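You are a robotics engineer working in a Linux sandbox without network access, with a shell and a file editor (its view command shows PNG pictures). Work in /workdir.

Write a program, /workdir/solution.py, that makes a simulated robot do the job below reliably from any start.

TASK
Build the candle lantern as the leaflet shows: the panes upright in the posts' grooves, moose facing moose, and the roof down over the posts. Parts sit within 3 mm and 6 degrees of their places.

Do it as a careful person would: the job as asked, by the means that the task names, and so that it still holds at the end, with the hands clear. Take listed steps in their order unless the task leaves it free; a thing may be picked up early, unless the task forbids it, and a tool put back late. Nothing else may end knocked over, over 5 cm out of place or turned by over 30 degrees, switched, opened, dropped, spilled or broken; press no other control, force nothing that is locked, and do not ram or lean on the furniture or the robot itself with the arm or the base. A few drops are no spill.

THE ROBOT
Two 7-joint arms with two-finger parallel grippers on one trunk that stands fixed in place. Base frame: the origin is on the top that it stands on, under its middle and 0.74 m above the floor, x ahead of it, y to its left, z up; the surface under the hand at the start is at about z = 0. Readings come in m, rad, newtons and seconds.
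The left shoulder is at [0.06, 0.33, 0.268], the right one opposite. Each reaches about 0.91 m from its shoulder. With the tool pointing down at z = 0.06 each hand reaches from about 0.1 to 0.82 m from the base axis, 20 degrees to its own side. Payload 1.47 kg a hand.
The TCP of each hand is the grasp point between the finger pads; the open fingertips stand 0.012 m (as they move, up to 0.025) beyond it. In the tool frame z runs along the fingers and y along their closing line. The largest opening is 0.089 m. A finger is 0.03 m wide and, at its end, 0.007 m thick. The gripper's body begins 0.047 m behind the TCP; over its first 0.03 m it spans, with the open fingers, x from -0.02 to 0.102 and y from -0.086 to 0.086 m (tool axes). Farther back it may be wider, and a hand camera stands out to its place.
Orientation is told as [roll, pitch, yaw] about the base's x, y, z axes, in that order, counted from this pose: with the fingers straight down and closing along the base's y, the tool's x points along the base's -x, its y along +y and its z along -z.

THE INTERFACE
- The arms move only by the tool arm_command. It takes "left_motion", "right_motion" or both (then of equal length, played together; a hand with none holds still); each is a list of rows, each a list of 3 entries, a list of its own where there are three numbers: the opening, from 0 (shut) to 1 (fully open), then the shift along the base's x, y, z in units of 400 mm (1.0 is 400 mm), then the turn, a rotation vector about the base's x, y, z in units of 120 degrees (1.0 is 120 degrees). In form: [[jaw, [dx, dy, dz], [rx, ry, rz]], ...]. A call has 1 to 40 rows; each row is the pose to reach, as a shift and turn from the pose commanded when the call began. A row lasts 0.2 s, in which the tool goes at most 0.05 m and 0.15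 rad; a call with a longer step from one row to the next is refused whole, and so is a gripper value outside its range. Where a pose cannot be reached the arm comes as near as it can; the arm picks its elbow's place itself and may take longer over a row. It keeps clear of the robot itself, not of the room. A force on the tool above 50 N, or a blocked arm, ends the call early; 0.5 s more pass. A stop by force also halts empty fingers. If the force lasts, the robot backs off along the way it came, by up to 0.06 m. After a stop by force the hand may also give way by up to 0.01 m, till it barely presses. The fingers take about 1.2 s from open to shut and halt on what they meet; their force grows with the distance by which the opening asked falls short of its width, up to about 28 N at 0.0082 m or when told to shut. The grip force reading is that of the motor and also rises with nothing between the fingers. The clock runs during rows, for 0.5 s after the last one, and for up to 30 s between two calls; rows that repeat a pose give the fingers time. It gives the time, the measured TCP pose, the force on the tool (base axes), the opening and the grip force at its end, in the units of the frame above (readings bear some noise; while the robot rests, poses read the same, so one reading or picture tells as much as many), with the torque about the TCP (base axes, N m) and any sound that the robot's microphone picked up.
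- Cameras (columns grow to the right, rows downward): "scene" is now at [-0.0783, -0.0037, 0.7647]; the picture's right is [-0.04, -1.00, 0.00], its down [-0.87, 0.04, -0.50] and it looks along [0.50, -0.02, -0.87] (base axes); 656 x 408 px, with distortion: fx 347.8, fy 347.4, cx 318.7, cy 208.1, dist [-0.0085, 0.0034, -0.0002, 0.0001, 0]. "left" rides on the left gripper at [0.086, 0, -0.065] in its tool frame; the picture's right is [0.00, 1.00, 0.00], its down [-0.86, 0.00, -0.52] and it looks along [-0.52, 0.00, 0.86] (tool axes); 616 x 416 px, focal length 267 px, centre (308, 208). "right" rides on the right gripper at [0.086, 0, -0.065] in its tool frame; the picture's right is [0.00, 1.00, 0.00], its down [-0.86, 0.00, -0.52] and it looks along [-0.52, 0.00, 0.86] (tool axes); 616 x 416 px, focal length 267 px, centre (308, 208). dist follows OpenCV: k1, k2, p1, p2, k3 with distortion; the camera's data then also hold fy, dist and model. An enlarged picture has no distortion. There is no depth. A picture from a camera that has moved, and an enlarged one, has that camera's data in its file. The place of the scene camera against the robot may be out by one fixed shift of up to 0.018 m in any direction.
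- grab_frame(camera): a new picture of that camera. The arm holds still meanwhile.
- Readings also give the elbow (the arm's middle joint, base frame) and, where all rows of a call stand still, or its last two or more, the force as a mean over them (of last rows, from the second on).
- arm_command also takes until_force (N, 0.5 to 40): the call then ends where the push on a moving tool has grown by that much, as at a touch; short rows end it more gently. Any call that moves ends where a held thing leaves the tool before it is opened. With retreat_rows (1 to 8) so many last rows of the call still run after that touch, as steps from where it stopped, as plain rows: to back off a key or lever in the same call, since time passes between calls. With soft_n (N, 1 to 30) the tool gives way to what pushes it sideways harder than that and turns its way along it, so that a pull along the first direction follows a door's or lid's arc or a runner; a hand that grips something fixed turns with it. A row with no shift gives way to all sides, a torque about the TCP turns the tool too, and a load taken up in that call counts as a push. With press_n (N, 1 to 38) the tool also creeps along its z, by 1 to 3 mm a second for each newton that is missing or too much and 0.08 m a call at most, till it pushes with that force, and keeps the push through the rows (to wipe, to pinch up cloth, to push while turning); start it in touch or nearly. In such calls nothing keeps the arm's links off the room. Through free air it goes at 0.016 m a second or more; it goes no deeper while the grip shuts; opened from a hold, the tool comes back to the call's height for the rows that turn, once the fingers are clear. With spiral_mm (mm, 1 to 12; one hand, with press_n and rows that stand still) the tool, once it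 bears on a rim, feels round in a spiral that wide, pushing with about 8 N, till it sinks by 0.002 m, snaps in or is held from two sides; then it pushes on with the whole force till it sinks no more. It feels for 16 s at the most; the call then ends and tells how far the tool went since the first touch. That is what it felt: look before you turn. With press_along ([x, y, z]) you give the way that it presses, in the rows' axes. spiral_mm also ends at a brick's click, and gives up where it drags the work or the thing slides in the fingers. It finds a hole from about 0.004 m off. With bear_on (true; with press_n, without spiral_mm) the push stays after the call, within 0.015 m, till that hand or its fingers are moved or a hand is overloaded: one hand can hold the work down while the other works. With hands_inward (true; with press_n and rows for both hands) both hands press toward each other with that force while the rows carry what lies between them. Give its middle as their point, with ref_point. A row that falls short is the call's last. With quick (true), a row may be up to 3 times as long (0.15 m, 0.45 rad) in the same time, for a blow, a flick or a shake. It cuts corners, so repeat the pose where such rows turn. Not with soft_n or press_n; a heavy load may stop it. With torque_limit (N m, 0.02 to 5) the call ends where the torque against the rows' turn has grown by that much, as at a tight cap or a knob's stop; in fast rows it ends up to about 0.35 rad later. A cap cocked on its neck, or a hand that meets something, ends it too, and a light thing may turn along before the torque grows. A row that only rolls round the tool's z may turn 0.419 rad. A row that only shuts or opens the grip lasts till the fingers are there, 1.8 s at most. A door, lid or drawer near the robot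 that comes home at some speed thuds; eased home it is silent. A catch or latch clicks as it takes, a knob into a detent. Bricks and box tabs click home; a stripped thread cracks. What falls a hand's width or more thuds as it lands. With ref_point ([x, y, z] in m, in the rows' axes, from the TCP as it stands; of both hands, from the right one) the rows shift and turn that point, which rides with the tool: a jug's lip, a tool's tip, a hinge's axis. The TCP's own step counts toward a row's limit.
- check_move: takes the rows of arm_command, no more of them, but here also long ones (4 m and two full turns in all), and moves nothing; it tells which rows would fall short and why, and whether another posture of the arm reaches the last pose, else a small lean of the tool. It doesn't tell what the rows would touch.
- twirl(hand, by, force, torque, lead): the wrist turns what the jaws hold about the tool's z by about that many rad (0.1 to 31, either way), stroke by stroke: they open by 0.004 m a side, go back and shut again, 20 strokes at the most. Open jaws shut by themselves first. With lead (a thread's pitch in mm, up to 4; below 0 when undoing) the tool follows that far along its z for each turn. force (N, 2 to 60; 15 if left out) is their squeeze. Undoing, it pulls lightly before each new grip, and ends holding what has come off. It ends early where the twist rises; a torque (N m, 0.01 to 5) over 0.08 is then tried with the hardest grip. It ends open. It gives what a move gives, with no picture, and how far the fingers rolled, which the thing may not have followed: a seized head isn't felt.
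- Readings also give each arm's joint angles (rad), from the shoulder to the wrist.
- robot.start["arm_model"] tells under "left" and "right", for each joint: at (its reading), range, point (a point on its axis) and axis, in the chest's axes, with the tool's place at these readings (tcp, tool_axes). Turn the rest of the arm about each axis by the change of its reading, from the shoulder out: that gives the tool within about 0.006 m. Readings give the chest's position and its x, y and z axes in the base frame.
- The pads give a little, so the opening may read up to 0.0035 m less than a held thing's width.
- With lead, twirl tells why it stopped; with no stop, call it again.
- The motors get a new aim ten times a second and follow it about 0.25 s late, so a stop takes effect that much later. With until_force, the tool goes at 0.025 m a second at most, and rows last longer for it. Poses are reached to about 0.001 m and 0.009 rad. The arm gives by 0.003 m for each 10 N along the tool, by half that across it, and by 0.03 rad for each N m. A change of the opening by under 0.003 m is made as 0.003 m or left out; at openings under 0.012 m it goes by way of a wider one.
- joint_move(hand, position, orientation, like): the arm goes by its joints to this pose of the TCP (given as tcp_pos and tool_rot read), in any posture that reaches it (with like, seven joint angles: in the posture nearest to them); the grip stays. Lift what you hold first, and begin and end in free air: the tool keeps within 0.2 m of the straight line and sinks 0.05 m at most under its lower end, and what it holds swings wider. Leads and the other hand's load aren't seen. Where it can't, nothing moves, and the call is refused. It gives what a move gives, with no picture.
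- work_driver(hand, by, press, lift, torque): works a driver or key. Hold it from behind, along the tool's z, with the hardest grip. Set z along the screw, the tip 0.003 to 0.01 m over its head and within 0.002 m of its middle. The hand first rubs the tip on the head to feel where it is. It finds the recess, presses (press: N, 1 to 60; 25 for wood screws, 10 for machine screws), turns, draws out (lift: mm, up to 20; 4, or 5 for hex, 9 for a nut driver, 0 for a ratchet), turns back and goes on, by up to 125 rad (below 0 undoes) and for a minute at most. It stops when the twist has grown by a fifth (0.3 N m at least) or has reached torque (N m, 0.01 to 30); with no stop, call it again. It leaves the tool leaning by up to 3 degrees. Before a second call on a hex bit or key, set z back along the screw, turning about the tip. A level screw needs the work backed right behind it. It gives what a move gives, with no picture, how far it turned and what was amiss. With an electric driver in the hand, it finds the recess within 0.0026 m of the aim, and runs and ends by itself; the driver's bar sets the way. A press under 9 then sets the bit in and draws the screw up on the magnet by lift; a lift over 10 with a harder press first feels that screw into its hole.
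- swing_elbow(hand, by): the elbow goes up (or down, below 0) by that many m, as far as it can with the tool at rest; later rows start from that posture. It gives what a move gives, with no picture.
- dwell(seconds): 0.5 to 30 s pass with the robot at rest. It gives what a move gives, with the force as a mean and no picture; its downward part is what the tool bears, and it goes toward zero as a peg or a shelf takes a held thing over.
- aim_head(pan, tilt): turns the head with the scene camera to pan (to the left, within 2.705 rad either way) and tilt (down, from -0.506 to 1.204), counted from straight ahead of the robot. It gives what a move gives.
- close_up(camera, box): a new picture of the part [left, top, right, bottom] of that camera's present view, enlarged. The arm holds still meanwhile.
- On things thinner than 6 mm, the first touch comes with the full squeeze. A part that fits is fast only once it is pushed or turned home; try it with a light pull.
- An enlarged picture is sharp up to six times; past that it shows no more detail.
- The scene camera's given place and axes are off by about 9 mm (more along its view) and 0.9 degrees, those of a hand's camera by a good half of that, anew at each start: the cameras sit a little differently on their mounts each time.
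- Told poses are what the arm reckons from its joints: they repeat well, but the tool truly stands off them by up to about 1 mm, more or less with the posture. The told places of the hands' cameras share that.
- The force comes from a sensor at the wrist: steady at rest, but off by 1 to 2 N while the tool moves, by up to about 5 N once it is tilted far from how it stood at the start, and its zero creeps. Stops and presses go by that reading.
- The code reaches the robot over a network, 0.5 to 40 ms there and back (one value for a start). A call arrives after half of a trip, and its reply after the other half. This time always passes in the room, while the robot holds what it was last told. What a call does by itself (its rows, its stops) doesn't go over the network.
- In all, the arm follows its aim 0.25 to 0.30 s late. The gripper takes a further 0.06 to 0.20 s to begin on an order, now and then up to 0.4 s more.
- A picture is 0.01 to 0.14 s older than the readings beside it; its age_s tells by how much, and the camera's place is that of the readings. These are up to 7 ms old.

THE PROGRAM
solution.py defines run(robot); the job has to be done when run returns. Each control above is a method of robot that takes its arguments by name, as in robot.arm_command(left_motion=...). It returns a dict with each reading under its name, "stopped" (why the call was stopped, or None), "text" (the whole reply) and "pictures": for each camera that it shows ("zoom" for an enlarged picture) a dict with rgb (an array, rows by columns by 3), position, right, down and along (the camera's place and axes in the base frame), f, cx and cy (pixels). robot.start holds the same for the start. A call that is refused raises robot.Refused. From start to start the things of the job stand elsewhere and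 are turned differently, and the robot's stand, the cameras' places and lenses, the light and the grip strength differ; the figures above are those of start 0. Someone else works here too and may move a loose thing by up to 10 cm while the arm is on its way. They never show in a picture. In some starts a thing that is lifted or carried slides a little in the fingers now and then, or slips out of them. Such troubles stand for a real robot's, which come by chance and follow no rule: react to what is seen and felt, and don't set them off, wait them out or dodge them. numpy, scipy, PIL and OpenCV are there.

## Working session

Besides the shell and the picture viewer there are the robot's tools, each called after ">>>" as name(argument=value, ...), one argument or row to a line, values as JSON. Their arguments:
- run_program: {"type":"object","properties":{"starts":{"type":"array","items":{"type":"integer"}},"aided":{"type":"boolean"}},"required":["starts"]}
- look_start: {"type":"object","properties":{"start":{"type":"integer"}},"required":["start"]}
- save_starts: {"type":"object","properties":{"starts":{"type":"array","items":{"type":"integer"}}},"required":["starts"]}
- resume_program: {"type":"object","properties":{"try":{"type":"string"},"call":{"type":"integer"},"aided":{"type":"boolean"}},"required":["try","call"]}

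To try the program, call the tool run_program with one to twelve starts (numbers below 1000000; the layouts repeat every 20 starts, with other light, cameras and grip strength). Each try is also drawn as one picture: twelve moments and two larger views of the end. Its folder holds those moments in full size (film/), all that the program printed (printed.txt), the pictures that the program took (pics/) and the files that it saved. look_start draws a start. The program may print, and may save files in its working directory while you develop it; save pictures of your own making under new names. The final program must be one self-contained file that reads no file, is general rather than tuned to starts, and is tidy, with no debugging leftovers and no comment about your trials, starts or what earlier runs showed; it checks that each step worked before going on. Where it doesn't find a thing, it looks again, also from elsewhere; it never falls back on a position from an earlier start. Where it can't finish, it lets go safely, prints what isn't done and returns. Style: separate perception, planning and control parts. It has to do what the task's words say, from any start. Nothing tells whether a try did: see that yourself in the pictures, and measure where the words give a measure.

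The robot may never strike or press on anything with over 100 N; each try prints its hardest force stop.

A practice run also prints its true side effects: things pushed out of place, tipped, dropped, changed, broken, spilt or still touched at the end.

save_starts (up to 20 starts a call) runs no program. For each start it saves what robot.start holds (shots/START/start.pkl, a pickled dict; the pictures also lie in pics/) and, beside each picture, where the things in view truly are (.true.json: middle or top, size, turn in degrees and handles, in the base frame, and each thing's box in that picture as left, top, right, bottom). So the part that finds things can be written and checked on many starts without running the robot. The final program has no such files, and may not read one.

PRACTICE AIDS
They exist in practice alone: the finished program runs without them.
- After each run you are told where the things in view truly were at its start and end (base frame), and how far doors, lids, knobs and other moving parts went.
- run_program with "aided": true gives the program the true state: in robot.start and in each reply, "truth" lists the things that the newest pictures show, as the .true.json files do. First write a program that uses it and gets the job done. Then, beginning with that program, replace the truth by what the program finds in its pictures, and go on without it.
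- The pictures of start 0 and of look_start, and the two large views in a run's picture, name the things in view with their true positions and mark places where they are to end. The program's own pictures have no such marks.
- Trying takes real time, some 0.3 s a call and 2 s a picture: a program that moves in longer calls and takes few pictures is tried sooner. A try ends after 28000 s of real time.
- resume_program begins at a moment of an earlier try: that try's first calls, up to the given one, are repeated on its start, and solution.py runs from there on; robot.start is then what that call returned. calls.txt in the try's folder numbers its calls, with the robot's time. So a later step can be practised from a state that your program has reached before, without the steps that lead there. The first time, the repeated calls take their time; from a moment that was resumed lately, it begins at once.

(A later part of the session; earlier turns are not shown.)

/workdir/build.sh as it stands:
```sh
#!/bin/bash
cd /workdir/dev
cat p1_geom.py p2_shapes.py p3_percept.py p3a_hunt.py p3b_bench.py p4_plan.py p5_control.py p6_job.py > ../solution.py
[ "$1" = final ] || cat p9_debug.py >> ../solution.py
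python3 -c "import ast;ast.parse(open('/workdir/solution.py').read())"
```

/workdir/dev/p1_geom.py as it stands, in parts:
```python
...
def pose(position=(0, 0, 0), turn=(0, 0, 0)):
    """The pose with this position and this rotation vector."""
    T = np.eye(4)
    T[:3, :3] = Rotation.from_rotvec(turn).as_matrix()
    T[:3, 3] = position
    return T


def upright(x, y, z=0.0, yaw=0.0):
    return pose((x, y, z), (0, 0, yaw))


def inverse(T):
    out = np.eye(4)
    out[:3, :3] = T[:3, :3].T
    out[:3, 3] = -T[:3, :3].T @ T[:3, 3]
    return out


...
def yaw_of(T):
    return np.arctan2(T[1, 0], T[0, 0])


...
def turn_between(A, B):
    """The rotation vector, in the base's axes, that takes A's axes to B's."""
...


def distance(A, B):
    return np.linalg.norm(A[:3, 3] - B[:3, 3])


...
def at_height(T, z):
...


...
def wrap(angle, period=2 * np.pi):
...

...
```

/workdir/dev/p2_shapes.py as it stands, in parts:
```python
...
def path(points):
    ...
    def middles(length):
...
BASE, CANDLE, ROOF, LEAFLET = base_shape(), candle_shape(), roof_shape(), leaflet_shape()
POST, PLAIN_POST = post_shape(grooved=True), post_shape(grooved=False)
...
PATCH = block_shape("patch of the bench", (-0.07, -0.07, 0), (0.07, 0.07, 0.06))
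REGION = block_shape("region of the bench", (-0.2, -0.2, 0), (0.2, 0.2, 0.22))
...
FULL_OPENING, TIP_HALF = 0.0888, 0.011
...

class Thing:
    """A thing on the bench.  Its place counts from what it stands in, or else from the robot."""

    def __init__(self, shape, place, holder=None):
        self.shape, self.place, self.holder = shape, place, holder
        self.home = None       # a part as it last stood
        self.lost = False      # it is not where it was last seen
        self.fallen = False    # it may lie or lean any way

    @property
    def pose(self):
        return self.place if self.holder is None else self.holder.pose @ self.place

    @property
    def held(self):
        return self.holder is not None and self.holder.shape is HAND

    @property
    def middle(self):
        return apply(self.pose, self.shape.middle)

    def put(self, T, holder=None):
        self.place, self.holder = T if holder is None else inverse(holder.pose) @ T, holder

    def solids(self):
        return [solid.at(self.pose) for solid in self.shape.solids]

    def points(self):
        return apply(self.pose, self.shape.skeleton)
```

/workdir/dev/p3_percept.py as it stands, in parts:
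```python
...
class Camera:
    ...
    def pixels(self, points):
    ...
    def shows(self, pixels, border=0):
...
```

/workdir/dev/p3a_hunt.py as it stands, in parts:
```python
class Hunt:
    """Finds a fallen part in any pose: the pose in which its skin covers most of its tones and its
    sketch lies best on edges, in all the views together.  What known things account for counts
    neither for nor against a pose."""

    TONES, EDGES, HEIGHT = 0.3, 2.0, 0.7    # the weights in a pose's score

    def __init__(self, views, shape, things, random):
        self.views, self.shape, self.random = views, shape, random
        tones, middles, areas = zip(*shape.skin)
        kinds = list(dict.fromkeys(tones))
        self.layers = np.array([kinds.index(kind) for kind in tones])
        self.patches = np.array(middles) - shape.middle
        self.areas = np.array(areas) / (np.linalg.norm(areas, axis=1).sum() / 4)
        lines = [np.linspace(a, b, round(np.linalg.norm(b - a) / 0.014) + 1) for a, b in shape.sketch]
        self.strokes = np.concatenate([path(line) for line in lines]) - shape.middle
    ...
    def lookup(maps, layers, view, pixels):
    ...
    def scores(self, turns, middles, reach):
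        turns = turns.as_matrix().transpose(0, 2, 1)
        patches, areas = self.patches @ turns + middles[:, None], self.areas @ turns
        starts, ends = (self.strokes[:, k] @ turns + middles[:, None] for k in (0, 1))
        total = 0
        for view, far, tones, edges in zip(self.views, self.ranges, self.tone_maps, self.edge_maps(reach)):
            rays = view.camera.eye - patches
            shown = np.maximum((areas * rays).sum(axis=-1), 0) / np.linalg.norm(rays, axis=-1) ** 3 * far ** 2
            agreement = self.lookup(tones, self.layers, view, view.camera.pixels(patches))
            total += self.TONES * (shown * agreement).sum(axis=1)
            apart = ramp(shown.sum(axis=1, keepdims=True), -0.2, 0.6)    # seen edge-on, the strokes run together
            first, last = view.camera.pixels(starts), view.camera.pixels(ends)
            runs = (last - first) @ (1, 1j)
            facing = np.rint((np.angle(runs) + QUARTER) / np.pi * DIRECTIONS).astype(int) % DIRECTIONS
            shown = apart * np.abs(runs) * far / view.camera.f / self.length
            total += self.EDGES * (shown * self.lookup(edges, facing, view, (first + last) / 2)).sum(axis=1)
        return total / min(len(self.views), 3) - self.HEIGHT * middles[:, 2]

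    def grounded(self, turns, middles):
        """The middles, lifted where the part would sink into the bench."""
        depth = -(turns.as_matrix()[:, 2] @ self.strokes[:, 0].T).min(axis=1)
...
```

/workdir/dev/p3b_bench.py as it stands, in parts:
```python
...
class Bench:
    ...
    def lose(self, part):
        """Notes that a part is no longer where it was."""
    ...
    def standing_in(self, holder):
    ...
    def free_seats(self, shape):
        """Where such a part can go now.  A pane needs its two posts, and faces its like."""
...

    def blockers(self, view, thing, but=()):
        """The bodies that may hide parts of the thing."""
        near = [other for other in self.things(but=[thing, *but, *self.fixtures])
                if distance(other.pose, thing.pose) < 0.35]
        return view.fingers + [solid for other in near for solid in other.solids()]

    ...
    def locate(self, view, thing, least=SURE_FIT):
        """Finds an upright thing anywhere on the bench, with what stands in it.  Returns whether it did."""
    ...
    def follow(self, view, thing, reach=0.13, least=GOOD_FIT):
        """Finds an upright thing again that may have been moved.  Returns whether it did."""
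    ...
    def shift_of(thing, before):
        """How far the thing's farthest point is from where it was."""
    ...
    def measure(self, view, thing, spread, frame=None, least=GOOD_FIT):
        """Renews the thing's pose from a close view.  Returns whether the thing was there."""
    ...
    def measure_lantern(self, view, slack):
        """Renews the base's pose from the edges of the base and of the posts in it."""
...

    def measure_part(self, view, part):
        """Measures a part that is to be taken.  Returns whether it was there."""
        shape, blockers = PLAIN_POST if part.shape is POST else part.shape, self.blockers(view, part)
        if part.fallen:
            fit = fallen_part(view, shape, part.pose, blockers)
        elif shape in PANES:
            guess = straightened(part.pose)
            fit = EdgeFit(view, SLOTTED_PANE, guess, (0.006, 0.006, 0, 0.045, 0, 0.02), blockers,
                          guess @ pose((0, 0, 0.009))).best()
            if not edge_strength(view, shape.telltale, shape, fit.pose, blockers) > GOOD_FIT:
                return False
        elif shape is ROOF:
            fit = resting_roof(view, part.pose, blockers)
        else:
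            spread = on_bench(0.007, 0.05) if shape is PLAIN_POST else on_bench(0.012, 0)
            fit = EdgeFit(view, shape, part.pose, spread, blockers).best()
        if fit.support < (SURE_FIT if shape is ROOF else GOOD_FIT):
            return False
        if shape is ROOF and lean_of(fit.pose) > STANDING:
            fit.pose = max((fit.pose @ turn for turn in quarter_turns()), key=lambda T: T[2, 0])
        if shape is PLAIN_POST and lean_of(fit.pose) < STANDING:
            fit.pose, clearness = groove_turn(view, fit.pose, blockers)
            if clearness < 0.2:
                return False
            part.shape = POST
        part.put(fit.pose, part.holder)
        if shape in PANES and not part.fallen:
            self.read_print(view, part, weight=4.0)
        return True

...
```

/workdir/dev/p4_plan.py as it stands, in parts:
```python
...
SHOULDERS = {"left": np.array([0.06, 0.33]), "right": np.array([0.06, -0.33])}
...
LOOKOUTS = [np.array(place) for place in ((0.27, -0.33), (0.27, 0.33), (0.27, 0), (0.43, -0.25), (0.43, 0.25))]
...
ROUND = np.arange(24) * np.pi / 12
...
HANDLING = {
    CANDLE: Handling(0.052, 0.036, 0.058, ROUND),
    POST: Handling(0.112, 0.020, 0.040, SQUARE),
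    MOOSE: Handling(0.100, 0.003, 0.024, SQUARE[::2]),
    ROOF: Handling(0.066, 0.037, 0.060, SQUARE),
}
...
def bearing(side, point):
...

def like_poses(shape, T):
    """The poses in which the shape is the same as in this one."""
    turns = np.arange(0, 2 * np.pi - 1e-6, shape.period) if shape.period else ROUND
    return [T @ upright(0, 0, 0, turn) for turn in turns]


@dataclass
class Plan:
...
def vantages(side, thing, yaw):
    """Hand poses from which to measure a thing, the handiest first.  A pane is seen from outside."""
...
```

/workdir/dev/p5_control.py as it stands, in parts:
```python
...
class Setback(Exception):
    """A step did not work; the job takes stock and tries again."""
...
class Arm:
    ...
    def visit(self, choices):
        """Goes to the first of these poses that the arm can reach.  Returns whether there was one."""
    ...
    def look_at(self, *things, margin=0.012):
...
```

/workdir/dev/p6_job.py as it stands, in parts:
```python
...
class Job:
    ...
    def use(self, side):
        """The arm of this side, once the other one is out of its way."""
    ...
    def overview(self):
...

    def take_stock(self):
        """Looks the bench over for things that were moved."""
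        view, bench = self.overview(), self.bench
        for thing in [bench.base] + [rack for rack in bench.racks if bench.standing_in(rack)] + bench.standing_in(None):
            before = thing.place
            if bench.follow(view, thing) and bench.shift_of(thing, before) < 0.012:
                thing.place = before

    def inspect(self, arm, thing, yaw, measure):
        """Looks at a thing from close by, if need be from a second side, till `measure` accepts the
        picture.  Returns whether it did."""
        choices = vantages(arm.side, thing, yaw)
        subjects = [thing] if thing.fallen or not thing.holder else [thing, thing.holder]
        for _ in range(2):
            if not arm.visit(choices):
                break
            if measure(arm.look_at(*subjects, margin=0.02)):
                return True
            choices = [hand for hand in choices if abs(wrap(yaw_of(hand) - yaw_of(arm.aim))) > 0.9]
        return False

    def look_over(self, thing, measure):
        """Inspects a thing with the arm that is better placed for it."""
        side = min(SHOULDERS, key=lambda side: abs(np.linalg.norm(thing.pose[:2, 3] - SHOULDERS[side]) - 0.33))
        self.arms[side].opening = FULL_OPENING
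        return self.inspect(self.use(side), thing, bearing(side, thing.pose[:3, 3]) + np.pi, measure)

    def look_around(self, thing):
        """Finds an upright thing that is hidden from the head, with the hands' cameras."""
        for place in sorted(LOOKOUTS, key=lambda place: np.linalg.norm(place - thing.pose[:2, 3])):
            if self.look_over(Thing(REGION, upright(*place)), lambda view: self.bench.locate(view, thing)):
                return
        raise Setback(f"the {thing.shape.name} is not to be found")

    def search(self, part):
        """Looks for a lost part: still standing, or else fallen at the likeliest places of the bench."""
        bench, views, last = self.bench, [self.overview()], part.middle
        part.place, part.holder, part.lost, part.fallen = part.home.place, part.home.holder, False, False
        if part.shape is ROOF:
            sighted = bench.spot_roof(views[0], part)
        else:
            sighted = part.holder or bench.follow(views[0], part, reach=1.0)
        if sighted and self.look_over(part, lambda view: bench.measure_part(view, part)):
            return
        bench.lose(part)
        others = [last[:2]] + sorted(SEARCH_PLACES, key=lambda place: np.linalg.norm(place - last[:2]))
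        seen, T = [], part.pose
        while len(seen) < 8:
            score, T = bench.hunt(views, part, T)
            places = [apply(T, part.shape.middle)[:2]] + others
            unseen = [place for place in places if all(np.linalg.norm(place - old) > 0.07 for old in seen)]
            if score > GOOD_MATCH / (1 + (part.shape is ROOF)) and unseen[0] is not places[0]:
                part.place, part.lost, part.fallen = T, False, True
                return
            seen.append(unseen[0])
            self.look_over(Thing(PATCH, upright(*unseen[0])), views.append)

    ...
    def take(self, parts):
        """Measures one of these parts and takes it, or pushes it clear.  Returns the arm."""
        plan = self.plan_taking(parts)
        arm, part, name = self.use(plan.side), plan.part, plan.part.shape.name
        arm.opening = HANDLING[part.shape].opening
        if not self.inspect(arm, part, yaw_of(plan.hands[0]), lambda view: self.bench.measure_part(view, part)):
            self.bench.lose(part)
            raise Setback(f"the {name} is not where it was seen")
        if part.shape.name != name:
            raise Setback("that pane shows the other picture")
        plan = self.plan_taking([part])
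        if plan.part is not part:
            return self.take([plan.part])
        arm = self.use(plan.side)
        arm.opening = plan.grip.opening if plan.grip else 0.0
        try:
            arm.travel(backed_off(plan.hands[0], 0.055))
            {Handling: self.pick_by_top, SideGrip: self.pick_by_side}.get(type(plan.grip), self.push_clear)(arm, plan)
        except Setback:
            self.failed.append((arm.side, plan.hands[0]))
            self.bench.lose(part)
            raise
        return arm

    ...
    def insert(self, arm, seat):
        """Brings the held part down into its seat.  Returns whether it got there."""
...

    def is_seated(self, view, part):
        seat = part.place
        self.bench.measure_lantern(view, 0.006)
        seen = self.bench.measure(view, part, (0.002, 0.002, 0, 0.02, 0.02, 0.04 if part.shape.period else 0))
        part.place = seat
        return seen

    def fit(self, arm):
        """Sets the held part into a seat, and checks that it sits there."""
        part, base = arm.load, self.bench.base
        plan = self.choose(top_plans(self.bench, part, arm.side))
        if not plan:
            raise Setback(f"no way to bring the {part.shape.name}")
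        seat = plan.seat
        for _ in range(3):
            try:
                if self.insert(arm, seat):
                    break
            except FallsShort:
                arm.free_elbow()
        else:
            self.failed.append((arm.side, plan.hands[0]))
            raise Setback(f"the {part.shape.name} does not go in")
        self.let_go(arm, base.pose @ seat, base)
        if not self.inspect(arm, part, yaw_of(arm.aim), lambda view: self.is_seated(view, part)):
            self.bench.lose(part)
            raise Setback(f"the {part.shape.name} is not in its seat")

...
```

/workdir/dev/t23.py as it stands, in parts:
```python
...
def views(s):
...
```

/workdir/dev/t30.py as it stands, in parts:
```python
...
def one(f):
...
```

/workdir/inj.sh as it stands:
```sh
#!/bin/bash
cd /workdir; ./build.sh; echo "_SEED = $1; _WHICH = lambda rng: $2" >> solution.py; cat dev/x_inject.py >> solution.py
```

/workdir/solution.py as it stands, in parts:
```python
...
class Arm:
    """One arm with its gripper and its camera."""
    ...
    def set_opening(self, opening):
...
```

```bash
cd /workdir; python3 - <<'E'
import sys; sys.path.insert(0,'/workdir'); from ed import *
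sub('p3a_hunt.py','''    TONES, EDGES, HEIGHT = 0.3, 2.0, 0.7    # the weights in a pose's score
''','''    TONES, EDGES, HEIGHT = 0.3, 2.0, 0.7    # the weights in a pose's score
    TOP_HEAVY = 0.06    # a roof looks much the same from within as from without, but tips chimney first
''',
'''        total = 0
''','''        total = witnesses = 0
''',
'''            total += self.EDGES * (shown * self.lookup(edges, facing, view, (first + last) / 2)).sum(axis=1)
        return total / min(len(self.views), 3) - self.HEIGHT * middles[:, 2]
''','''            total += self.EDGES * (shown * self.lookup(edges, facing, view, (first + last) / 2)).sum(axis=1)
            witnesses += view.camera.shows(view.camera.pixels(middles))
        unlikely = self.HEIGHT * middles[:, 2] + self.TOP_HEAVY * (self.shape is ROOF) * turns[:, 2, 2]
        return total / np.maximum(witnesses, min(len(self.views), 3)) - unlikely
''')
cut('p6_job.py','    def take_stock(self):','    def search(self, part):','''    def take_stock(self):
        """Looks the bench over for things that were moved, and for parts that fell into their seats."""
        view, bench = self.overview(), self.bench
        for thing in [bench.base] + [rack for rack in bench.racks if bench.standing_in(rack)] + bench.standing_in(None):
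            before = thing.place
            if bench.follow(view, thing) and bench.shift_of(thing, before) < 0.012:
                thing.place = before
        for part in bench.parts:
            if part.lost and bench.assume_seated(part) and not self.is_seated(part):
                bench.lose(part)

    def close_views(self, thing, stances):
        """Yields pictures of a thing from close by and from different sides.  A stance is an arm's
        side, the yaw that suits its hand, and its opening."""
        subjects = [thing] if thing.fallen or not thing.holder else [thing, thing.holder]
        for side, yaw, opening in stances:
            arm, choices = self.use(side), vantages(side, thing, yaw)
            arm.opening = opening
            while arm.visit(choices):
                yield arm.look_at(*subjects, margin=0.02)
                choices = [hand for hand in choices if abs(wrap(yaw_of(hand) - yaw_of(arm.aim))) > 0.9]

    def inspect(self, thing, measure, *stances):
        """Looks at a thing till `measure` accepts a picture, twice at most: in these stances if they
        can be taken, or else with the free arm that is better placed.  Returns whether it did."""
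        free = [side for side, arm in self.arms.items() if not arm.load]
        free.sort(key=lambda side: abs(np.linalg.norm(thing.pose[:2, 3] - SHOULDERS[side]) - 0.33))
        stances += tuple((side, bearing(side, thing.pose[:3, 3]) + np.pi, FULL_OPENING) for side in free)
        return any(measure(view, thing) for view in itertools.islice(self.close_views(thing, stances), 2))

    def look_around(self, thing):
        """Finds an upright thing that is hidden from the head, with the hands' cameras."""
        for place in sorted(LOOKOUTS, key=lambda place: np.linalg.norm(place - thing.pose[:2, 3])):
            if self.inspect(Thing(REGION, upright(*place)), lambda view, _: self.bench.locate(view, thing)):
                return
        raise Setback(f"the {thing.shape.name} is not to be found")

''')
sub('p6_job.py','if sighted and self.look_over(part, lambda view: bench.measure_part(view, part)):','if sighted and self.inspect(part, bench.measure_part):',
'self.look_over(Thing(PATCH, upright(*unseen[0])), views.append)','self.inspect(Thing(PATCH, upright(*unseen[0])), lambda view, _: views.append(view))',
'''        arm, part, name = self.use(plan.side), plan.part, plan.part.shape.name
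        arm.opening = HANDLING[part.shape].opening
        if not self.inspect(arm, part, yaw_of(plan.hands[0]), lambda view: self.bench.measure_part(view, part)):
''','''        part, name = plan.part, plan.part.shape.name
        stance = plan.side, yaw_of(plan.hands[0]), HANDLING[part.shape].opening
        if not self.inspect(part, self.bench.measure_part, stance):
''',
'''    def is_seated(self, view, part):
        seat = part.place
        self.bench.measure_lantern(view, 0.006)
        seen = self.bench.measure(view, part, (0.002, 0.002, 0, 0.02, 0.02, 0.04 if part.shape.period else 0))
        part.place = seat
        return seen
''','''    def is_seated(self, part, *stances):
        return self.inspect(part, self.bench.shows_seated, *stances)
''',
'''        if not self.inspect(arm, part, yaw_of(arm.aim), lambda view: self.is_seated(view, part)):
''','''        if not self.is_seated(part, (arm.side, yaw_of(arm.aim), arm.opening)):
''')
sub('p3b_bench.py','''    def blockers(self, view, thing, but=()):''','''    def assume_seated(self, part):
        """Notes a part that was lost right over a seat as sitting there.  Returns whether it was."""
        shape, last = POST if part.shape is PLAIN_POST else part.shape, inverse(self.base.pose) @ part.pose
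        for seat in [like for seat in self.free_seats(shape) for like in like_poses(shape, seat)]:
            if distance(at_height(last, seat[2, 3]), seat) < 0.015 and np.linalg.norm(turn_between(last, seat)) < 0.2:
                part.shape, part.place, part.holder, part.lost, part.fallen = shape, seat, self.base, False, False
                return True
        return False

    def blockers(self, view, thing, but=()):''',
'''    def measure_part(self, view, part):''','''    def shows_seated(self, view, part):
        """Whether the view shows the part in the seat where it is noted."""
        seat = part.place
        self.measure_lantern(view, 0.006)
        seen = self.measure(view, part, (0.002, 0.002, 0, 0.02, 0.02, 0.04 if part.shape.period else 0))
        part.place = seat
        return seen

    def measure_part(self, view, part):''')
E
grep -n "look_over\|is_seated\|inspect" dev/p*.py dev/x_*.py | cut -c1-150; sed -n 1,60p dev/x_inject.py; sed -n 30,75p dev/p1_geom.py
```

```text
dev/p6_job.py:88:            if part.lost and bench.assume_seated(part) and not self.is_seated(part):
dev/p6_job.py:102:    def inspect(self, thing, measure, *stances):
dev/p6_job.py:113:            if self.inspect(Thing(REGION, upright(*place)), lambda view, _: self.bench.locate(view, thing)):
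dev/p6_job.py:125:        if sighted and self.inspect(part, bench.measure_part):
dev/p6_job.py:138:            self.inspect(Thing(PATCH, upright(*unseen[0])), lambda view, _: views.append(view))
dev/p6_job.py:226:        if not self.inspect(part, self.bench.measure_part, stance):
dev/p6_job.py:427:    def is_seated(self, part, *stances):
dev/p6_job.py:428:        return self.inspect(part, self.bench.shows_seated, *stances)
dev/p6_job.py:447:        if not self.is_seated(part, (arm.side, yaw_of(arm.aim), arm.opening)):
dev/p9_debug.py:66:    if callable(_f) and _n not in ('__init__', 'use', 'next_parts', 'run', 'measure_seat', 'is_seated', 'holder', 'missing', 'work'

# ---- injected drops (dev only)
_fetch = Job.fetch; _COUNT = [0]; _DROPS = []
def _truth_near(job, part, tag):
    r = job.robot.r.grab_frame(camera='scene')
    ts = [t for t in r.get('truth', []) if part.shape.name.split()[-1] == t['name'].split()[-1]]
    if ts:
        t = min(ts, key=lambda t: np.linalg.norm(part.middle - t['centre']))
        _log('TRUTH', tag, t['name'], np.array(t['centre']) * 1e3, 'tilt', t['tilt'], 'yaw', t['yaw'], '| err', (part.middle - t['centre']) * 1e3, 'lean %.0f' % np.degrees(lean_of(part.pose)))
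def _fetch2(job, parts):
    if not _DROPS:
        st = job.robot.start
        rng = np.random.default_rng(int(abs(st['pictures']['scene']['position'][0]) * 1e7) + int(st['pictures']['scene']['rgb'].sum()) % 9999 + _SEED)
        _DROPS.append(rng); _DROPS.append(_WHICH(rng))
    arm = _fetch(job, parts); rng = _DROPS[0]
    n = len(job.bench.standing_in(job.bench.base))
    if arm and n in _DROPS[1]:
        _DROPS[1].remove(n); part = arm.load; a = rng.uniform(0, 7)
        hang = arm.aim[2, 3] - part.pose[2, 3]
        arm.go(shifted(at_height(arm.aim, hang + rng.uniform(.12, .18)), rng.uniform(.003, .007) * np.array([np.cos(a), np.sin(a), 0])))
        arm.load = None; job.bench.lose(part); arm.set_opening(0.06)
        raise Setback('INJECTED drop of ' + part.shape.name)
    return arm
Job.fetch = _fetch2
_search = Job.search
def _search2(job, part):
    _search(job, part)
    if not part.lost: _truth_near(job, part, 'search')
    print('  search:', part.shape.name, 'lost' if part.lost else 'fallen' if part.fallen else 'standing', (part.middle * 1e3).round(), 'lean %.0f' % np.degrees(lean_of(part.pose)))
Job.search = _search2
_pbs = Job.pick_by_side
def _pbs2(job, arm, plan):
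    _truth_near(job, plan.part, 'side'); return _pbs(arm, plan)
Job.pick_by_side = _pbs2
_hunt = Bench.hunt
def _hunt2(b, views, part, hint):
    s, T = _hunt(b, views, part, hint); _log('hunt', len(views), 's%.2f' % s, apply(T, part.shape.middle) * 1e3, 'lean %.0f' % np.degrees(lean_of(T)))
    _pickle.dump(dict(views=[dict(rgb=v.rgb.astype(np.uint8), cam=(v.camera.pose, v.camera.f, v.camera.centre, v.camera.size), hand=v.hand, opening=v.opening) for v in views], known=[(t.shape.name, t.pose) for t in b.things()], name=part.shape.name, pose=T, score=s), open('hunt%03d.pkl' % _CALLS[0], 'wb'))
    return s, T
Bench.hunt = _hunt2
    T[:3, :3] = Rotation.from_rotvec(turn).as_matrix()
    T[:3, 3] = position
    return T


def upright(x, y, z=0.0, yaw=0.0):
    return pose((x, y, z), (0, 0, yaw))


def inverse(T):
    out = np.eye(4)
    out[:3, :3] = T[:3, :3].T
    out[:3, 3] = -T[:3, :3].T @ T[:3, 3]
    return out


def apply(T, points):
    return np.asarray(points, float) @ T[:3, :3].T + T[:3, 3]


def shifted(T, shift):
    """The pose moved along the base's axes."""
    return pose(shift) @ T


def yaw_of(T):
    return np.arctan2(T[1, 0], T[0, 0])


def lean_of(T):
    return np.arccos(np.clip(T[2, 2], -1, 1))


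def turn_between(A, B):
    """The rotation vector, in the base's axes, that takes A's axes to B's."""
    return Rotation.from_matrix(B[:3, :3] @ A[:3, :3].T).as_rotvec()


def distance(A, B):
    return np.linalg.norm(A[:3, 3] - B[:3, 3])


def blend(A, B, share):
    """The pose this share of the way from A to B."""
    T = pose(turn=share * turn_between(A, B)) @ A
    T[:3, 3] = A[:3, 3] + share * (B[:3, 3] - A[:3, 3])
```

```bash
cd /workdir; python3 - <<'E'
import sys; sys.path.insert(0,'/workdir'); from ed import *
sub('p4_plan.py','''def like_poses(shape, T):
    """The poses in which the shape is the same as in this one."""
    turns = np.arange(0, 2 * np.pi - 1e-6, shape.period) if shape.period else ROUND
    return [T @ upright(0, 0, 0, turn) for turn in turns]


''','')
sub('p2_shapes.py','class Thing:','''def like_poses(shape, T):
    """The poses in which the shape is the same as in this one."""
    return [T @ upright(0, 0, 0, turn) for turn in np.arange(0, 2 * np.pi - 1e-6, shape.period or np.pi / 12)]


class Thing:''')
E
cat > dev/x_seat.py <<'E'

# ---- injected drops into the seat (dev only)
_follow = Arm.follow; _LEFT = [0, 2, 5, 8, 9]
def _follow2(arm, poses, guard=None):
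    n = len(arm.bench.standing_in(arm.bench.base)) if arm.bench.base else -1
    if arm.load and guard == 6 and n in _LEFT and _sys._getframe(1).f_code.co_name == 'insert':
        _LEFT.remove(n); part = arm.load; arm.load = None; arm.bench.lose(part); arm.set_opening(arm.grip.opening)
        raise Setback('INJECTED drop into seat ' + part.shape.name)
    return _follow(arm, poses, guard)
Arm.follow = _follow2
E
python3 dev/t30.py | awk '{print $1,$3,$4,$7}' | head -30 | tr '\n' ';'; python3 dev/t11.py; ./build.sh; cat dev/x_seat.py >> solution.py; awk 'length>120' dev/p[1-6]*.py; grep -n "period" dev/p2_shapes.py
```

```text
036_start1/hunt358.pkl 41 s0.36 0.44;036_start1/hunt390.pkl 132 s0.65 0.49;036_start1/hunt457.pkl 132 s0.70 0.59;036_start4/hunt403.pkl 65 s0.96 1.00;036_start4/hunt434.pkl 70 s1.03 1.06;036_start4/hunt468.pkl 48 s1.05 1.10;036_start4/hunt499.pkl 49 s1.15 1.21;036_start4/hunt527.pkl 47 s1.15 1.22;036_start4/hunt555.pkl 48 s1.17 1.21;036_start4/hunt583.pkl 48 s1.16 1.20;036_start4/hunt611.pkl 48 s1.15 1.19;036_start4/hunt640.pkl 132 s1.09 0.94;036_start6/hunt385.pkl 132 s0.94 0.68;036_start6/hunt426.pkl 49 s1.04 1.11;036_start6/hunt455.pkl 132 s1.02 0.91;036_start6/hunt520.pkl 132 s0.70 0.53;036_start6/hunt549.pkl 48 s0.87 0.95;036_start6/hunt577.pkl 131 s0.94 0.84;036_start7/hunt1091.pkl 47 s1.10 1.13;036_start7/hunt1120.pkl 49 s0.98 1.05;036_start7/hunt1149.pkl 48 s1.02 1.08;036_start7/hunt1175.pkl 47 s1.00 1.07;036_start7/hunt1201.pkl 132 s1.09 1.00;   ;24/5 moose | s1.04 d14 | s0.88 d8 tilt 46/36
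2/1 pine  | s0.62 d3 | s0.61 d12 tilt 47/56
20/0 post | s0.53 d669 | s0.23 d14 tilt 28/26
23/1 post | s0.77 d25 | s0.53 d11 tilt 104/117
26/3 post | s0.82 d24 | s0.79 d6 tilt 85/100
29/0 post | s0.81 d14 | s0.83 d9 tilt 85/100
29/1 post | s0.95 d72 | s0.82 d17 tilt 95/100
29/3 post | s0.84 d22 | s0.90 d6 tilt 90/90
scene ok 38 all ok 42 of 50 t4.3 scores [0.51 0.52 0.6  0.64 0.65 0.66 0.67 0.68 0.69 0.71 0.72 0.73 0.73 0.74 0.74 0.75 0.75 0.75 0.75 0.75 0.76 0.76 0.78 0.79 0.8  0.86 0.86 0.87 0.88 0.91 0.93 0.94 0.97 0.97 0.99 1.14 1.17 1.27 1.29
 1.33 1.36 1.5 ]
76:    period: float = 2 * np.pi                     # the turn about z after which it looks the same
109:def joined(name, members, period=2 * np.pi):
117:                 period=period)
136:    return Shape("base", np.concatenate(edges), [board, cup], colours=colours, period=QUARTER)
197:                 [Solid.hull(np.vstack([top, foot]))], colours=[(colour, 0.35, sky)], period=np.pi,
227:def rack_shape(name, half, depth, around, period):
231:    return Shape(name, np.concatenate(edges), [board], colours=colours, period=period)
320:    return [T @ upright(0, 0, 0, turn) for turn in np.arange(0, 2 * np.pi - 1e-6, shape.period or np.pi / 12)]
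```

>>> run_program(
  starts=[7,2,11,15],
  aided=true,
)

```text
start 7: the program ran to its end; ended at 503 s after 369 calls; force stops 0; side effects: none; picture: runs/037_start7/film.png
truly, at the start (base frame, m): lantern base middle [0.179, 0.084, 0.017], turned -49.0 degrees; pillar candle middle [0.375, -0.077, 0.03], turned 78.0 degrees; grooved post middle [0.288, 0.336, 0.075], turned -118.0 degrees; grooved post middle [0.341, 0.308, 0.075], turned -28.0 degrees; grooved post middle [0.26, 0.283, 0.075], turned -28.0 degrees; grooved post middle [0.313, 0.255, 0.075], turned 152.0 degrees; moose pane middle [0.27, -0.185, 0.062], turned -82.0 degrees; pine pane middle [0.283, -0.284, 0.062], turned -82.0 degrees; moose pane middle [0.338, -0.276, 0.062], turned -82.0 degrees; pine pane middle [0.325, -0.177, 0.062], turned -82.0 degrees; copper roof middle [0.055, -0.145, 0.035], turned -116.0 degrees; lantern leaflet middle [0.549, 0.052, 0.133], turned -88.0 degrees; post block middle [0.301, 0.296, 0.012], turned -118.0 degrees; pane block middle [0.304, -0.23, 0.012], turned -82.0 degrees; end plate middle [0.351, 0.552, 0.071], turned -90.0 degrees; filter pad middle [0.351, 0.587, 0.071], turned -90.0 degrees
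truly, at the end (base frame, m): lantern base middle [0.179, 0.084, 0.017], turned -49.0 degrees; pillar candle middle [0.179, 0.084, 0.052], turned -32.0 degrees; grooved post middle [0.174, 0.018, 0.073], turned -139.0 degrees; grooved post middle [0.245, 0.079, 0.073], turned -49.0 degrees; grooved post middle [0.114, 0.088, 0.073], turned 131.0 degrees; pine pane middle [0.144, 0.054, 0.078], turned -49.0 degrees; moose pane middle [0.21, 0.05, 0.078], turned 41.0 degrees; copper roof middle [0.179, 0.084, 0.16], turned -139.0 degrees; end plate middle [0.351, 0.552, 0.071], turned -90.0 degrees; filter pad middle [0.351, 0.587, 0.071], turned -90.0 degrees; hollow frame middle [0.351, 0.622, 0.071], turned -90.0 degrees; filter pad middle [0.351, 0.657, 0.071], turned -90.0 degrees; waffle plate middle [0.351, 0.692, 0.071], turned 90.0 degrees; filter pad middle [0.351, 0.727, 0.071], turned -90.0 degrees; pressure gauge middle [0.176, 0.69, 0.021], turned -90.0 degrees; slotted block middle [0.351, 0.64, 0.015], turned -90.0 degrees
Setback: INJECTED drop into seat candle
Setback: INJECTED drop into seat post
Setback: INJECTED drop into seat moose pane
Setback: INJECTED drop into seat pine pane
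Setback: INJECTED drop into seat roof
The lantern is built.
real 754s, 369 calls

start 2: the program ran to its end; ended at 521 s after 432 calls; force stops 0; side effects: none; picture: runs/037_start2/film.png
truly, at the start (base frame, m): lantern base middle [0.173, 0.182, 0.017], turned 53.0 degrees; pillar candle middle [0.432, 0.108, 0.03], turned -107.0 degrees; grooved post middle [0.371, 0.268, 0.075], turned -75.0 degrees; grooved post middle [0.429, 0.283, 0.075], turned 15.0 degrees; grooved post middle [0.386, 0.21, 0.075], turned 15.0 degrees; grooved post middle [0.444, 0.225, 0.075], turned -165.0 degrees; moose pane middle [0.326, -0.146, 0.062], turned -80.0 degrees; pine pane middle [0.344, -0.245, 0.062], turned -80.0 degrees; moose pane middle [0.398, -0.235, 0.062], turned -80.0 degrees; pine pane middle [0.381, -0.137, 0.062], turned -80.0 degrees; copper roof middle [0.195, -0.164, 0.035], turned 145.0 degrees; post block middle [0.408, 0.247, 0.012], turned -75.0 degrees; lantern leaflet middle [0.609, 0.003, 0.133], turned -89.0 degrees; pane block middle [0.362, -0.191, 0.012], turned -80.0 degrees; end plate middle [0.451, 0.502, 0.071], turned -90.0 degrees; filter pad middle [0.451, 0.537, 0.071], turned -90.0 degrees
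truly, at the end (base frame, m): lantern base middle [0.173, 0.181, 0.017], turned 53.0 degrees; pillar candle middle [0.173, 0.181, 0.052], turned -98.0 degrees; grooved post middle [0.164, 0.246, 0.073], turned 53.0 degrees; grooved post middle [0.238, 0.19, 0.073], turned -38.0 degrees; grooved post middle [0.109, 0.173, 0.073], turned 142.0 degrees; grooved post middle [0.182, 0.117, 0.073], turned -127.0 degrees; moose pane middle [0.21, 0.154, 0.078], turned -127.0 degrees; pine pane middle [0.146, 0.144, 0.078], turned -37.0 degrees; copper roof middle [0.174, 0.182, 0.16], turned 143.0 degrees; pressure gauge middle [0.276, 0.64, 0.021], turned -90.0 degrees; filter pad middle [0.451, 0.537, 0.071], turned -90.0 degrees; hollow frame middle [0.451, 0.572, 0.071], turned -90.0 degrees; end plate middle [0.451, 0.502, 0.071], turned -90.0 degrees; filter pad middle [0.451, 0.607, 0.071], turned -90.0 degrees; waffle plate middle [0.451, 0.642, 0.071], turned 90.0 degrees; filter pad middle [0.451, 0.677, 0.071], turned -90.0 degrees
Setback: INJECTED drop into seat candle
Setback: INJECTED drop into seat post
Setback: INJECTED drop into seat moose pane
Setback: INJECTED drop into seat pine pane
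Setback: the roof is not between the fingers
Setback: INJECTED drop into seat roof
The lantern is built.
real 781s, 432 calls

start 11: the program ran to its end; ended at 698 s after 497 calls; force stops 0; side effects: none; picture: runs/037_start11/film.png
truly, at the start (base frame, m): lantern base middle [0.265, 0.074, 0.017], turned 14.0 degrees; pillar candle middle [0.382, -0.01, 0.03], turned 112.0 degrees; grooved post middle [0.235, 0.299, 0.075], turned -105.0 degrees; grooved post middle [0.293, 0.284, 0.075], turned -15.0 degrees; grooved post middle [0.22, 0.241, 0.075], turned -15.0 degrees; grooved post middle [0.278, 0.226, 0.075], turned 165.0 degrees; moose pane middle [0.397, -0.135, 0.062], turned -94.0 degrees; pine pane middle [0.389, -0.235, 0.062], turned -94.0 degrees; moose pane middle [0.445, -0.239, 0.062], turned -94.0 degrees; pine pane middle [0.452, -0.14, 0.062], turned -94.0 degrees; copper roof middle [0.087, -0.161, 0.035], turned 47.0 degrees; pane block middle [0.421, -0.187, 0.012], turned -94.0 degrees; lantern leaflet middle [0.596, 0.133, 0.133], turned -89.0 degrees; post block middle [0.256, 0.263, 0.012], turned -105.0 degrees; end plate middle [0.401, 0.552, 0.071], turned -90.0 degrees; filter pad middle [0.401, 0.587, 0.071], turned -90.0 degrees
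truly, at the end (base frame, m): lantern base middle [0.266, 0.073, 0.017], turned 14.0 degrees; pillar candle middle [0.265, 0.074, 0.052], turned -22.0 degrees; grooved post middle [0.232, 0.017, 0.073], turned -166.0 degrees; grooved post middle [0.322, 0.04, 0.073], turned -76.0 degrees; grooved post middle [0.21, 0.107, 0.073], turned 104.0 degrees; moose pane middle [0.254, 0.118, 0.078], turned -166.0 degrees; pine pane middle [0.221, 0.062, 0.078], turned -76.0 degrees; moose pane middle [0.276, 0.028, 0.078], turned 14.0 degrees; pine pane middle [0.311, 0.084, 0.078], turned -76.0 degrees; copper roof middle [0.265, 0.073, 0.16], turned 14.0 degrees; end plate middle [0.401, 0.552, 0.071], turned -90.0 degrees; filter pad middle [0.401, 0.587, 0.071], turned -90.0 degrees; hollow frame middle [0.401, 0.622, 0.071], turned -90.0 degrees; filter pad middle [0.401, 0.657, 0.071], turned -90.0 degrees; pressure gauge middle [0.226, 0.69, 0.021], turned -90.0 degrees; waffle plate middle [0.401, 0.692, 0.071], turned 90.0 degrees
Setback: INJECTED drop into seat candle
Setback: INJECTED drop into seat post
Setback: INJECTED drop into seat moose pane
Setback: the pine pane is not between the fingers
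Setback: the pine pane slipped out of the fingers
Setback: the pine pane slipped out of the fingers
Setback: INJECTED drop into seat pine pane
Setback: INJECTED drop into seat roof
The lantern is built.
real 1021s, 497 calls

start 15: the program ran to its end; ended at 513 s after 356 calls; force stops 0; side effects: none; picture: runs/037_start15/film.png
truly, at the start (base frame, m): lantern base middle [0.367, -0.016, 0.017], turned -145.0 degrees; pillar candle middle [0.211, 0.025, 0.03], turned 177.0 degrees; grooved post middle [0.388, 0.235, 0.075], turned -89.0 degrees; grooved post middle [0.448, 0.236, 0.075], turned 1.0 degrees; grooved post middle [0.389, 0.175, 0.075], turned 1.0 degrees; grooved post middle [0.449, 0.176, 0.075], turned -179.0 degrees; moose pane middle [0.392, -0.179, 0.062], turned -84.0 degrees; pine pane middle [0.403, -0.278, 0.062], turned -84.0 degrees; moose pane middle [0.458, -0.272, 0.062], turned -84.0 degrees; pine pane middle [0.447, -0.173, 0.062], turned -84.0 degrees; copper roof middle [0.215, -0.277, 0.035], turned 116.0 degrees; lantern leaflet middle [0.594, 0.007, 0.133], turned -90.0 degrees; post block middle [0.419, 0.205, 0.012], turned -89.0 degrees; pane block middle [0.425, -0.225, 0.012], turned -84.0 degrees
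truly, at the end (base frame, m): lantern base middle [0.367, -0.017, 0.017], turned -145.0 degrees; grooved post middle [0.431, -0.028, 0.073], turned -55.0 degrees; grooved post middle [0.378, 0.048, 0.073], turned 36.0 degrees; grooved post middle [0.356, -0.081, 0.073], turned -145.0 degrees; grooved post middle [0.303, -0.006, 0.073], turned 126.0 degrees; moose pane middle [0.34, 0.021, 0.078], turned 36.0 degrees; pine pane middle [0.33, -0.044, 0.078], turned -55.0 degrees; moose pane middle [0.394, -0.054, 0.078], turned -145.0 degrees; pine pane middle [0.405, 0.009, 0.078], turned 125.0 degrees; copper roof middle [0.366, -0.018, 0.16], turned 125.0 degrees; filter pad middle [0.401, 0.537, 0.071], turned -90.0 degrees; hollow frame middle [0.401, 0.572, 0.071], turned -90.0 degrees; end plate middle [0.401, 0.502, 0.071], turned -90.0 degrees; filter pad middle [0.401, 0.607, 0.071], turned -90.0 degrees; pressure gauge middle [0.226, 0.64, 0.021], turned -90.0 degrees; waffle plate middle [0.401, 0.642, 0.071], turned 90.0 degrees
Setback: INJECTED drop into seat candle
Setback: INJECTED drop into seat post
Setback: INJECTED drop into seat moose pane
Setback: INJECTED drop into seat pine pane
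Setback: INJECTED drop into seat roof
The lantern is built.
real 748s, 356 calls
```

```bash
cd /workdir; ./ctx 037_start2 'roof is not between' 14 22 | cut -c1-190; echo ------; ./ctx 037_start11 'pane is not between' 12 14 | cut -c1-190
```

```text
c386 fit v62 pine pane s1.00 n42 [201.1 218.1 22. ] y142.8 r[-1. 1.] d [0. -0.2 0. ] [1. 0. -0.]
c386 FETCH 
c386 TAKE 
c387 plan 3.03 left [194.8 -163.3 66. ] y-125.1 r[-281. 197.] [173.2 181.3 191. ] y142.8 r[207. 273.]
c387 INSPECT roof 
c387 CLOSE_VIEWS roof 
c389 l 12 [211.8 -139.7 194.7] [-0.005, -0.001, -2.18] F [0.5, -0.9, -0.6] w 0.0605 e0.55 
c390 fit v63 roof s0.87 n356 [195.2 -163.9 1.1] y55.0 r[-2. 1.] d [-0.2 -0.7 -10.9] [-0. 2. 1.]
c390 fit v63 roof s0.91 n353 [195.1 -164.1 0. ] y55.0  d [-0.5 -0.7 0. ] [0. 0. 2.]
c391 plan 3.03 left [195.1 -164.1 66. ] y-125.0 r[-281. 197.] [173.2 181.3 191. ] y142.8 r[207. 273.]
c393 l 7 [194.9 -163.8 120.9] [0.0, -0.349, -2.182] F [-1.0, -1.9, -0.5] w 0.0605 e0.55 
c393 PICK_BY_TOP left 
c394 l 11 g6 [194.5 -164. 65.7] [0.0, -0.349, -2.182] F [-0.6, -2.0, -0.4] w 0.0605 e0.53 
c395 fit v64 roof s0.48 n346 [193.3 -160.7 0. ] y54.5  d [1.8 3.4 0. ] [0. 0. -8.]
c395 SETBACK the roof is not between the fingers
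c395 TAKE_STOCK
c397 l 29 [239.7 540.2 399.7] [0.005, 0.0, 2.203] F [0.2, -0.3, -0.1] w 0.0605 e0.46 
c398 fit v65 base s0.80 n328 [172.4 181.6 0. ] y52.9  d [4.7 -4.2 0. ] [0. 0. 1.]
c398 FETCH 
c398 SEARCH roof
c399 fit v66 roof s0.89 n113 [205.2 -99.5 0. ] y58.8  d [-4.5 0.3 0. ] [0. 0. 66.]
c399 fit v66 roof s0.45 n113 [217.6 -115.7 0. ] y21.2  d [5.2 6.2 0. ] [0. 0. 129.]
c399 INSPECT roof 
c399 CLOSE_VIEWS roof 
c401 r 16 [220.6 -73.8 194.8] [-0.002, -0.004, -2.126] F [0.0, -0.2, -0.4] w 0.0889 e0.53 
c402 fit v67 roof s0.86 n357 [205.8 -99.2 1.1] y58.8 r[2. 1.] d [0.5 -0.4 -10.9] [2. -1. 1.]
c402 fit v67 roof s0.90 n355 [205.6 -99.6 0. ] y58.9  d [0.1 -0.4 0. ] [0. 0. 2.]
c402 searched False False [205.61 -99.58 32. ] lean 0
c402 TAKE 
c404 r 16 [239.3 -541. 399.9] [-0.007, 0.005, -2.201] F [0.0, -0.2, -0.6] w 0.0889 e0.38 
c405 plan 1.99 left [205.6 -99.6 66. ] y148.9  [173.2 181.3 191. ] y142.8 
c405 INSPECT roof 
c405 CLOSE_VIEWS roof 
c407 l 21 [231.7 -115.6 194.7] [0.003, -0.002, 2.604] F [0.4, -0.1, -0.3] w 0.0605 e0.56 
c408 fit v68 roof s0.91 n357 [205.5 -100.3 0.8] y58.8 r[3. 8.] d [-0.7 -0.5 -11.2] [9. 1. -1.]
c408 fit v68 roof s0.83 n356 [205.5 -100.2 0. ] y58.8  d [-0.6 -0.2 0. ] [0. 0. -2.]
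c409 plan 1.99 left [205.5 -100.2 66. ] y148.8  [173.2 181.3 191. ] y142.8 
------
c274 FETCH 
c274 TAKE 
c275 plan 2.11 right [388.5 -235.7 106. ] y85.0  [220.7 62.8 122. ] y103.9 
c275 INSPECT pine pane 
c275 CLOSE_VIEWS pine pane 
c277 r 28 [282.7 -296.2 194.9] [-0.003, 0.002, 0.962] F [0.2, -0.2, 0.0] w 0.024 e0.45 
c278 fit v56 pane s0.88 n81 [384.8 -236.8 6. ] y85.0 r[4. 50.] d [-1.4 3.1 -0. ] [50. -0. 1.]
c279 plan 2.11 right [385.3 -236.9 106. ] y85.0  [220.7 62.8 122. ] y103.9 
c281 r 8 [385.3 -237. 161. ] [0.004, -0.002, 1.484] F [-0.5, -0.4, 0.4] w 0.024 e0.55 
c281 PICK_BY_TOP right 
c282 r 11 g6 [385.4 -237.3 106.4] [0.002, -0.002, 1.484] F [-0.1, -0.2, 0.4] w 0.024 e0.56 
c283 fit v57 pine pane s0.54 n131 [386.9 -237. 5.9] y85.2 r[4. 50.] d [-0. -2.1 -0. ] [-0. -0. 3.]
c283 SETBACK the pine pane is not between the fingers
c283 TAKE_STOCK
c285 r 25 [239.9 -540.6 399.5] [0.0, 0.005, -2.201] F [0.1, -0.4, 0.3] w 0.024 e0.51 
c286 fit v58 base s0.82 n329 [266.1 73.5 0. ] y13.4  d [6.9 -4.1 0. ] [0. 0. -8.]
c286 fit v58 roof s0.93 n110 [85.9 -160.3 0. ] y46.6  d [-5.1 -10.6 0. ] [0. 0. 0.]
c286 fit v58 roof s0.90 n110 [85.9 -160.6 0. ] y46.8  d [12. 10.3 0. ] [0. 0. -157.]
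c286 fit v58 roof s0.47 n110 [53.2 -136.8 0. ] y51.6  d [1.6 3.6 0. ] [0. 0. 87.]
c286 fit v58 roof s0.35 n109 [96.6 -155.1 0. ] y58.9  d [-10.3 8.5 0. ] [0. 0. -106.]
c286 FETCH 
c286 SEARCH pine pane
c287 INSPECT pine pane 
c287 CLOSE_VIEWS pine pane 
c289 r 12 [316.3 -202.5 194.9] [-0.005, -0.002, -1.291] F [0.3, -0.6, 0.4] w 0.0888 e0.54 
c290 fit v59 pane s0.95 n101 [385.2 -234.7 6. ] y85.8 r[5. 63.] d [2.1 -0.3 0. ] [63. 0. 13.]
c290 searched False False [388.71 -235. 61.92] lean 4
```

```bash
cd /workdir; cat measure.py | head -40; cat lastlook.py | head -30
```

```text
import numpy as np
def check(name,base,posts,moose,pine,roof,candle=None):
    bx,by,yaw=base; a=np.radians(yaw); R=np.array([[np.cos(a),np.sin(a)],[-np.sin(a),np.cos(a)]])
    loc=lambda p:R@(np.array(p[:2])-(bx,by)); w=lambda d,p:abs((d+p/2)%p-p/2); e=[];t=[]
    for p in posts:
        l=loc(p); e.append(np.linalg.norm(abs(l)-46)); t.append(w(p[2]-yaw-np.degrees(np.arctan2(l[1],l[0]))+45,360))
    for p in moose+pine:
        l=loc(p); e.append(np.linalg.norm(np.sort(abs(l))-(0,46))); t.append(w(p[2]-yaw,90))
    e.append(np.linalg.norm(loc(roof))); t.append(w(roof[2]-yaw,90))
    if candle: e.append(np.linalg.norm(loc(candle)))
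    opp=[np.linalg.norm(loc(g[0])+loc(g[1]))<4 for g in (moose,pine) if len(g)==2]
    print(name,'worst %.1f mm, %.0f deg'%(max(e),max(t)),'like faces like:',all(opp))
check(10,(440,21,7),[(389,61,97),(481,72,5),(492,-19,-84),(400,-31,-174)],[(435,67,7)],[(487,26,-83),(395,16,-83)],(440,21,97))
check(11,(265,74,14),[(232,18,-165),(321,40,-78),(299,130,14),(210,108,104)],[(254,119,-166),(277,30,13)],[(221,63,-76),(311,86,-76)],(265,74,14),(265,74))
check(12,(214,107,-3),[(258,59,-92),(165,63,177),(170,155,87),(262,151,-3)],[(216,153,-2),(212,61,-3)],[(259,106,-92),(167,109,-92)],(214,108,177))
check(13,(289,34,-99),[(327,-19,-99),(342,72,-9),(251,86,80),(236,-5,171)],[(334,27,-99),(243,41,-99)],[(297,79,171)],(289,33,-99))
check(14,(337,-84,-89),[(292,-131,-179),(384,-129,-89),(290,-39,91),(382,-37,1)],[(337,-39,-179),(338,-130,-179)],[(384,-83,-89),(291,-85,-89)],(337,-83,-179),(337,-85))
check(15,(367,-17,-145),[(431,-28,-54),(378,47,34),(303,-6,124),(356,-81,-144)],[(341,20,35),(394,-54,-145)],[(329,-44,-55),(404,10,125)],(367,-17,125))
check(16,(392,47,-55),[(328,58,125),(456,36,-55),(403,111,35),(381,-17,-145)],[(365,85,-145),(419,10,-145)],[(429,74,-55),(354,21,-55)],(392,47,-55),(392,47))
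check(17,(214,150,-36),[(204,214,53),(279,160,-35),(150,139,144),(225,86,-126)],[(177,177,-126),(253,123,-126)],[(188,113,-35),(241,187,-35)],(214,150,144),(215,150))
check(18,(181,130,-148),[(167,67,-147),(118,145,122),(245,115,-59),(196,193,32)],[(221,154,-58),(142,106,-58)],[(206,92,32),(157,169,-148)],(182,130,122))
check(19,(370,33,64),[(308,11,156),(432,54,-24),(349,94,65),(391,-29,-115)],[(412,13,64),(329,53,-115)],[(350,-9,155),(390,74,-26)],(370,33,65),(370,32))
import glob,sys
from PIL import Image, ImageDraw
runs=sorted(glob.glob('runs/%s_start*'%sys.argv[1]), key=lambda r:int(r.split('start')[1])); W,H=400,270
M=Image.new('RGB',(W*4,H*((len(runs)+3)//4)))
for k,r in enumerate(runs):
    p=sorted(glob.glob(r+'/pics/*_zoom.png'), key=lambda f:int(f.split('/')[-1].split('_')[0]))[-6]
    im=Image.open(p).convert('RGB').resize((W,H)); ImageDraw.Draw(im).text((4,4),r[5:],fill=(255,255,0)); M.paste(im,(W*(k%4),H*(k//4)))
M.save('m1.png')
```

```bash
cd /workdir; ./build.sh final; awk 'length>120' solution.py | wc -l; wc -l solution.py; grep -n -i "debug\|inject\|truth\|open(\|pickle\|start [0-9]\|trial\|earlier" solution.py; python3 - <<'E'
import ast,re,collections
s=open('/workdir/solution.py').read(); t=ast.parse(s)
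names=[n.name for n in ast.walk(t) if isinstance(n,(ast.FunctionDef,ast.ClassDef))]
for n in t.body:
    if isinstance(n,ast.Assign):
        names+=[x.id for tg in n.targets for x in ast.walk(tg) if isinstance(x,ast.Name)]
    if isinstance(n,(ast.Import,ast.ImportFrom)): names+=[a.asname or a.name for a in n.names]
print('unused:',[n for n in set(names) if len(re.findall(r'\b'+n+r'\b',s))<2])
exec(compile(s,'solution.py','exec'),{'__name__':'solution'}) if False else None
E
python3 -c "import solution; print(solution.run)"; rm -rf dev_bak_034; mkdir -p dev_bak_038; cp dev/p*.py dev_bak_038/; cp solution.py dev_bak_038/solution_final.py; md5sum solution.py
```

```text
0
2398 solution.py
727:    def pixels_at(self, trials, points):
728:        """The points' pixels under each of many trial poses."""
730:        turns = to_camera[:3, :3] @ Rotation.from_rotvec(trials[:, 3:]).as_matrix()
732:        return self.view.camera.flatten(local + apply(to_camera, trials[:, :3])[:, None])
745:    def scores(self, trials, points, normals, reach, shares=None):
749:        for batch in np.array_split(trials, len(trials) // 2000 + 1):
769:        trials = np.array(list(itertools.product(*axes))) * pitch * per_pixel
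771:            order = np.argsort(-self.scores(trials, points, normals, pitch / 2, self.shares(slopes)))
772:            leaders = trials[order[:1]]
773:            for trial in trials[order[1:400]]:
774:                apart = np.abs(leaders - trial)[:, self.free] / per_pixel[self.free]
776:                    leaders = np.vstack([leaders, trial])
781:            trials = (leaders[:, None] + around * pitch * per_pixel).reshape(-1, 6)
unused: []
<function run at 0x7f57f3088ae0>
72f05f3788ec3439b1f261f17b906db2  solution.py
```

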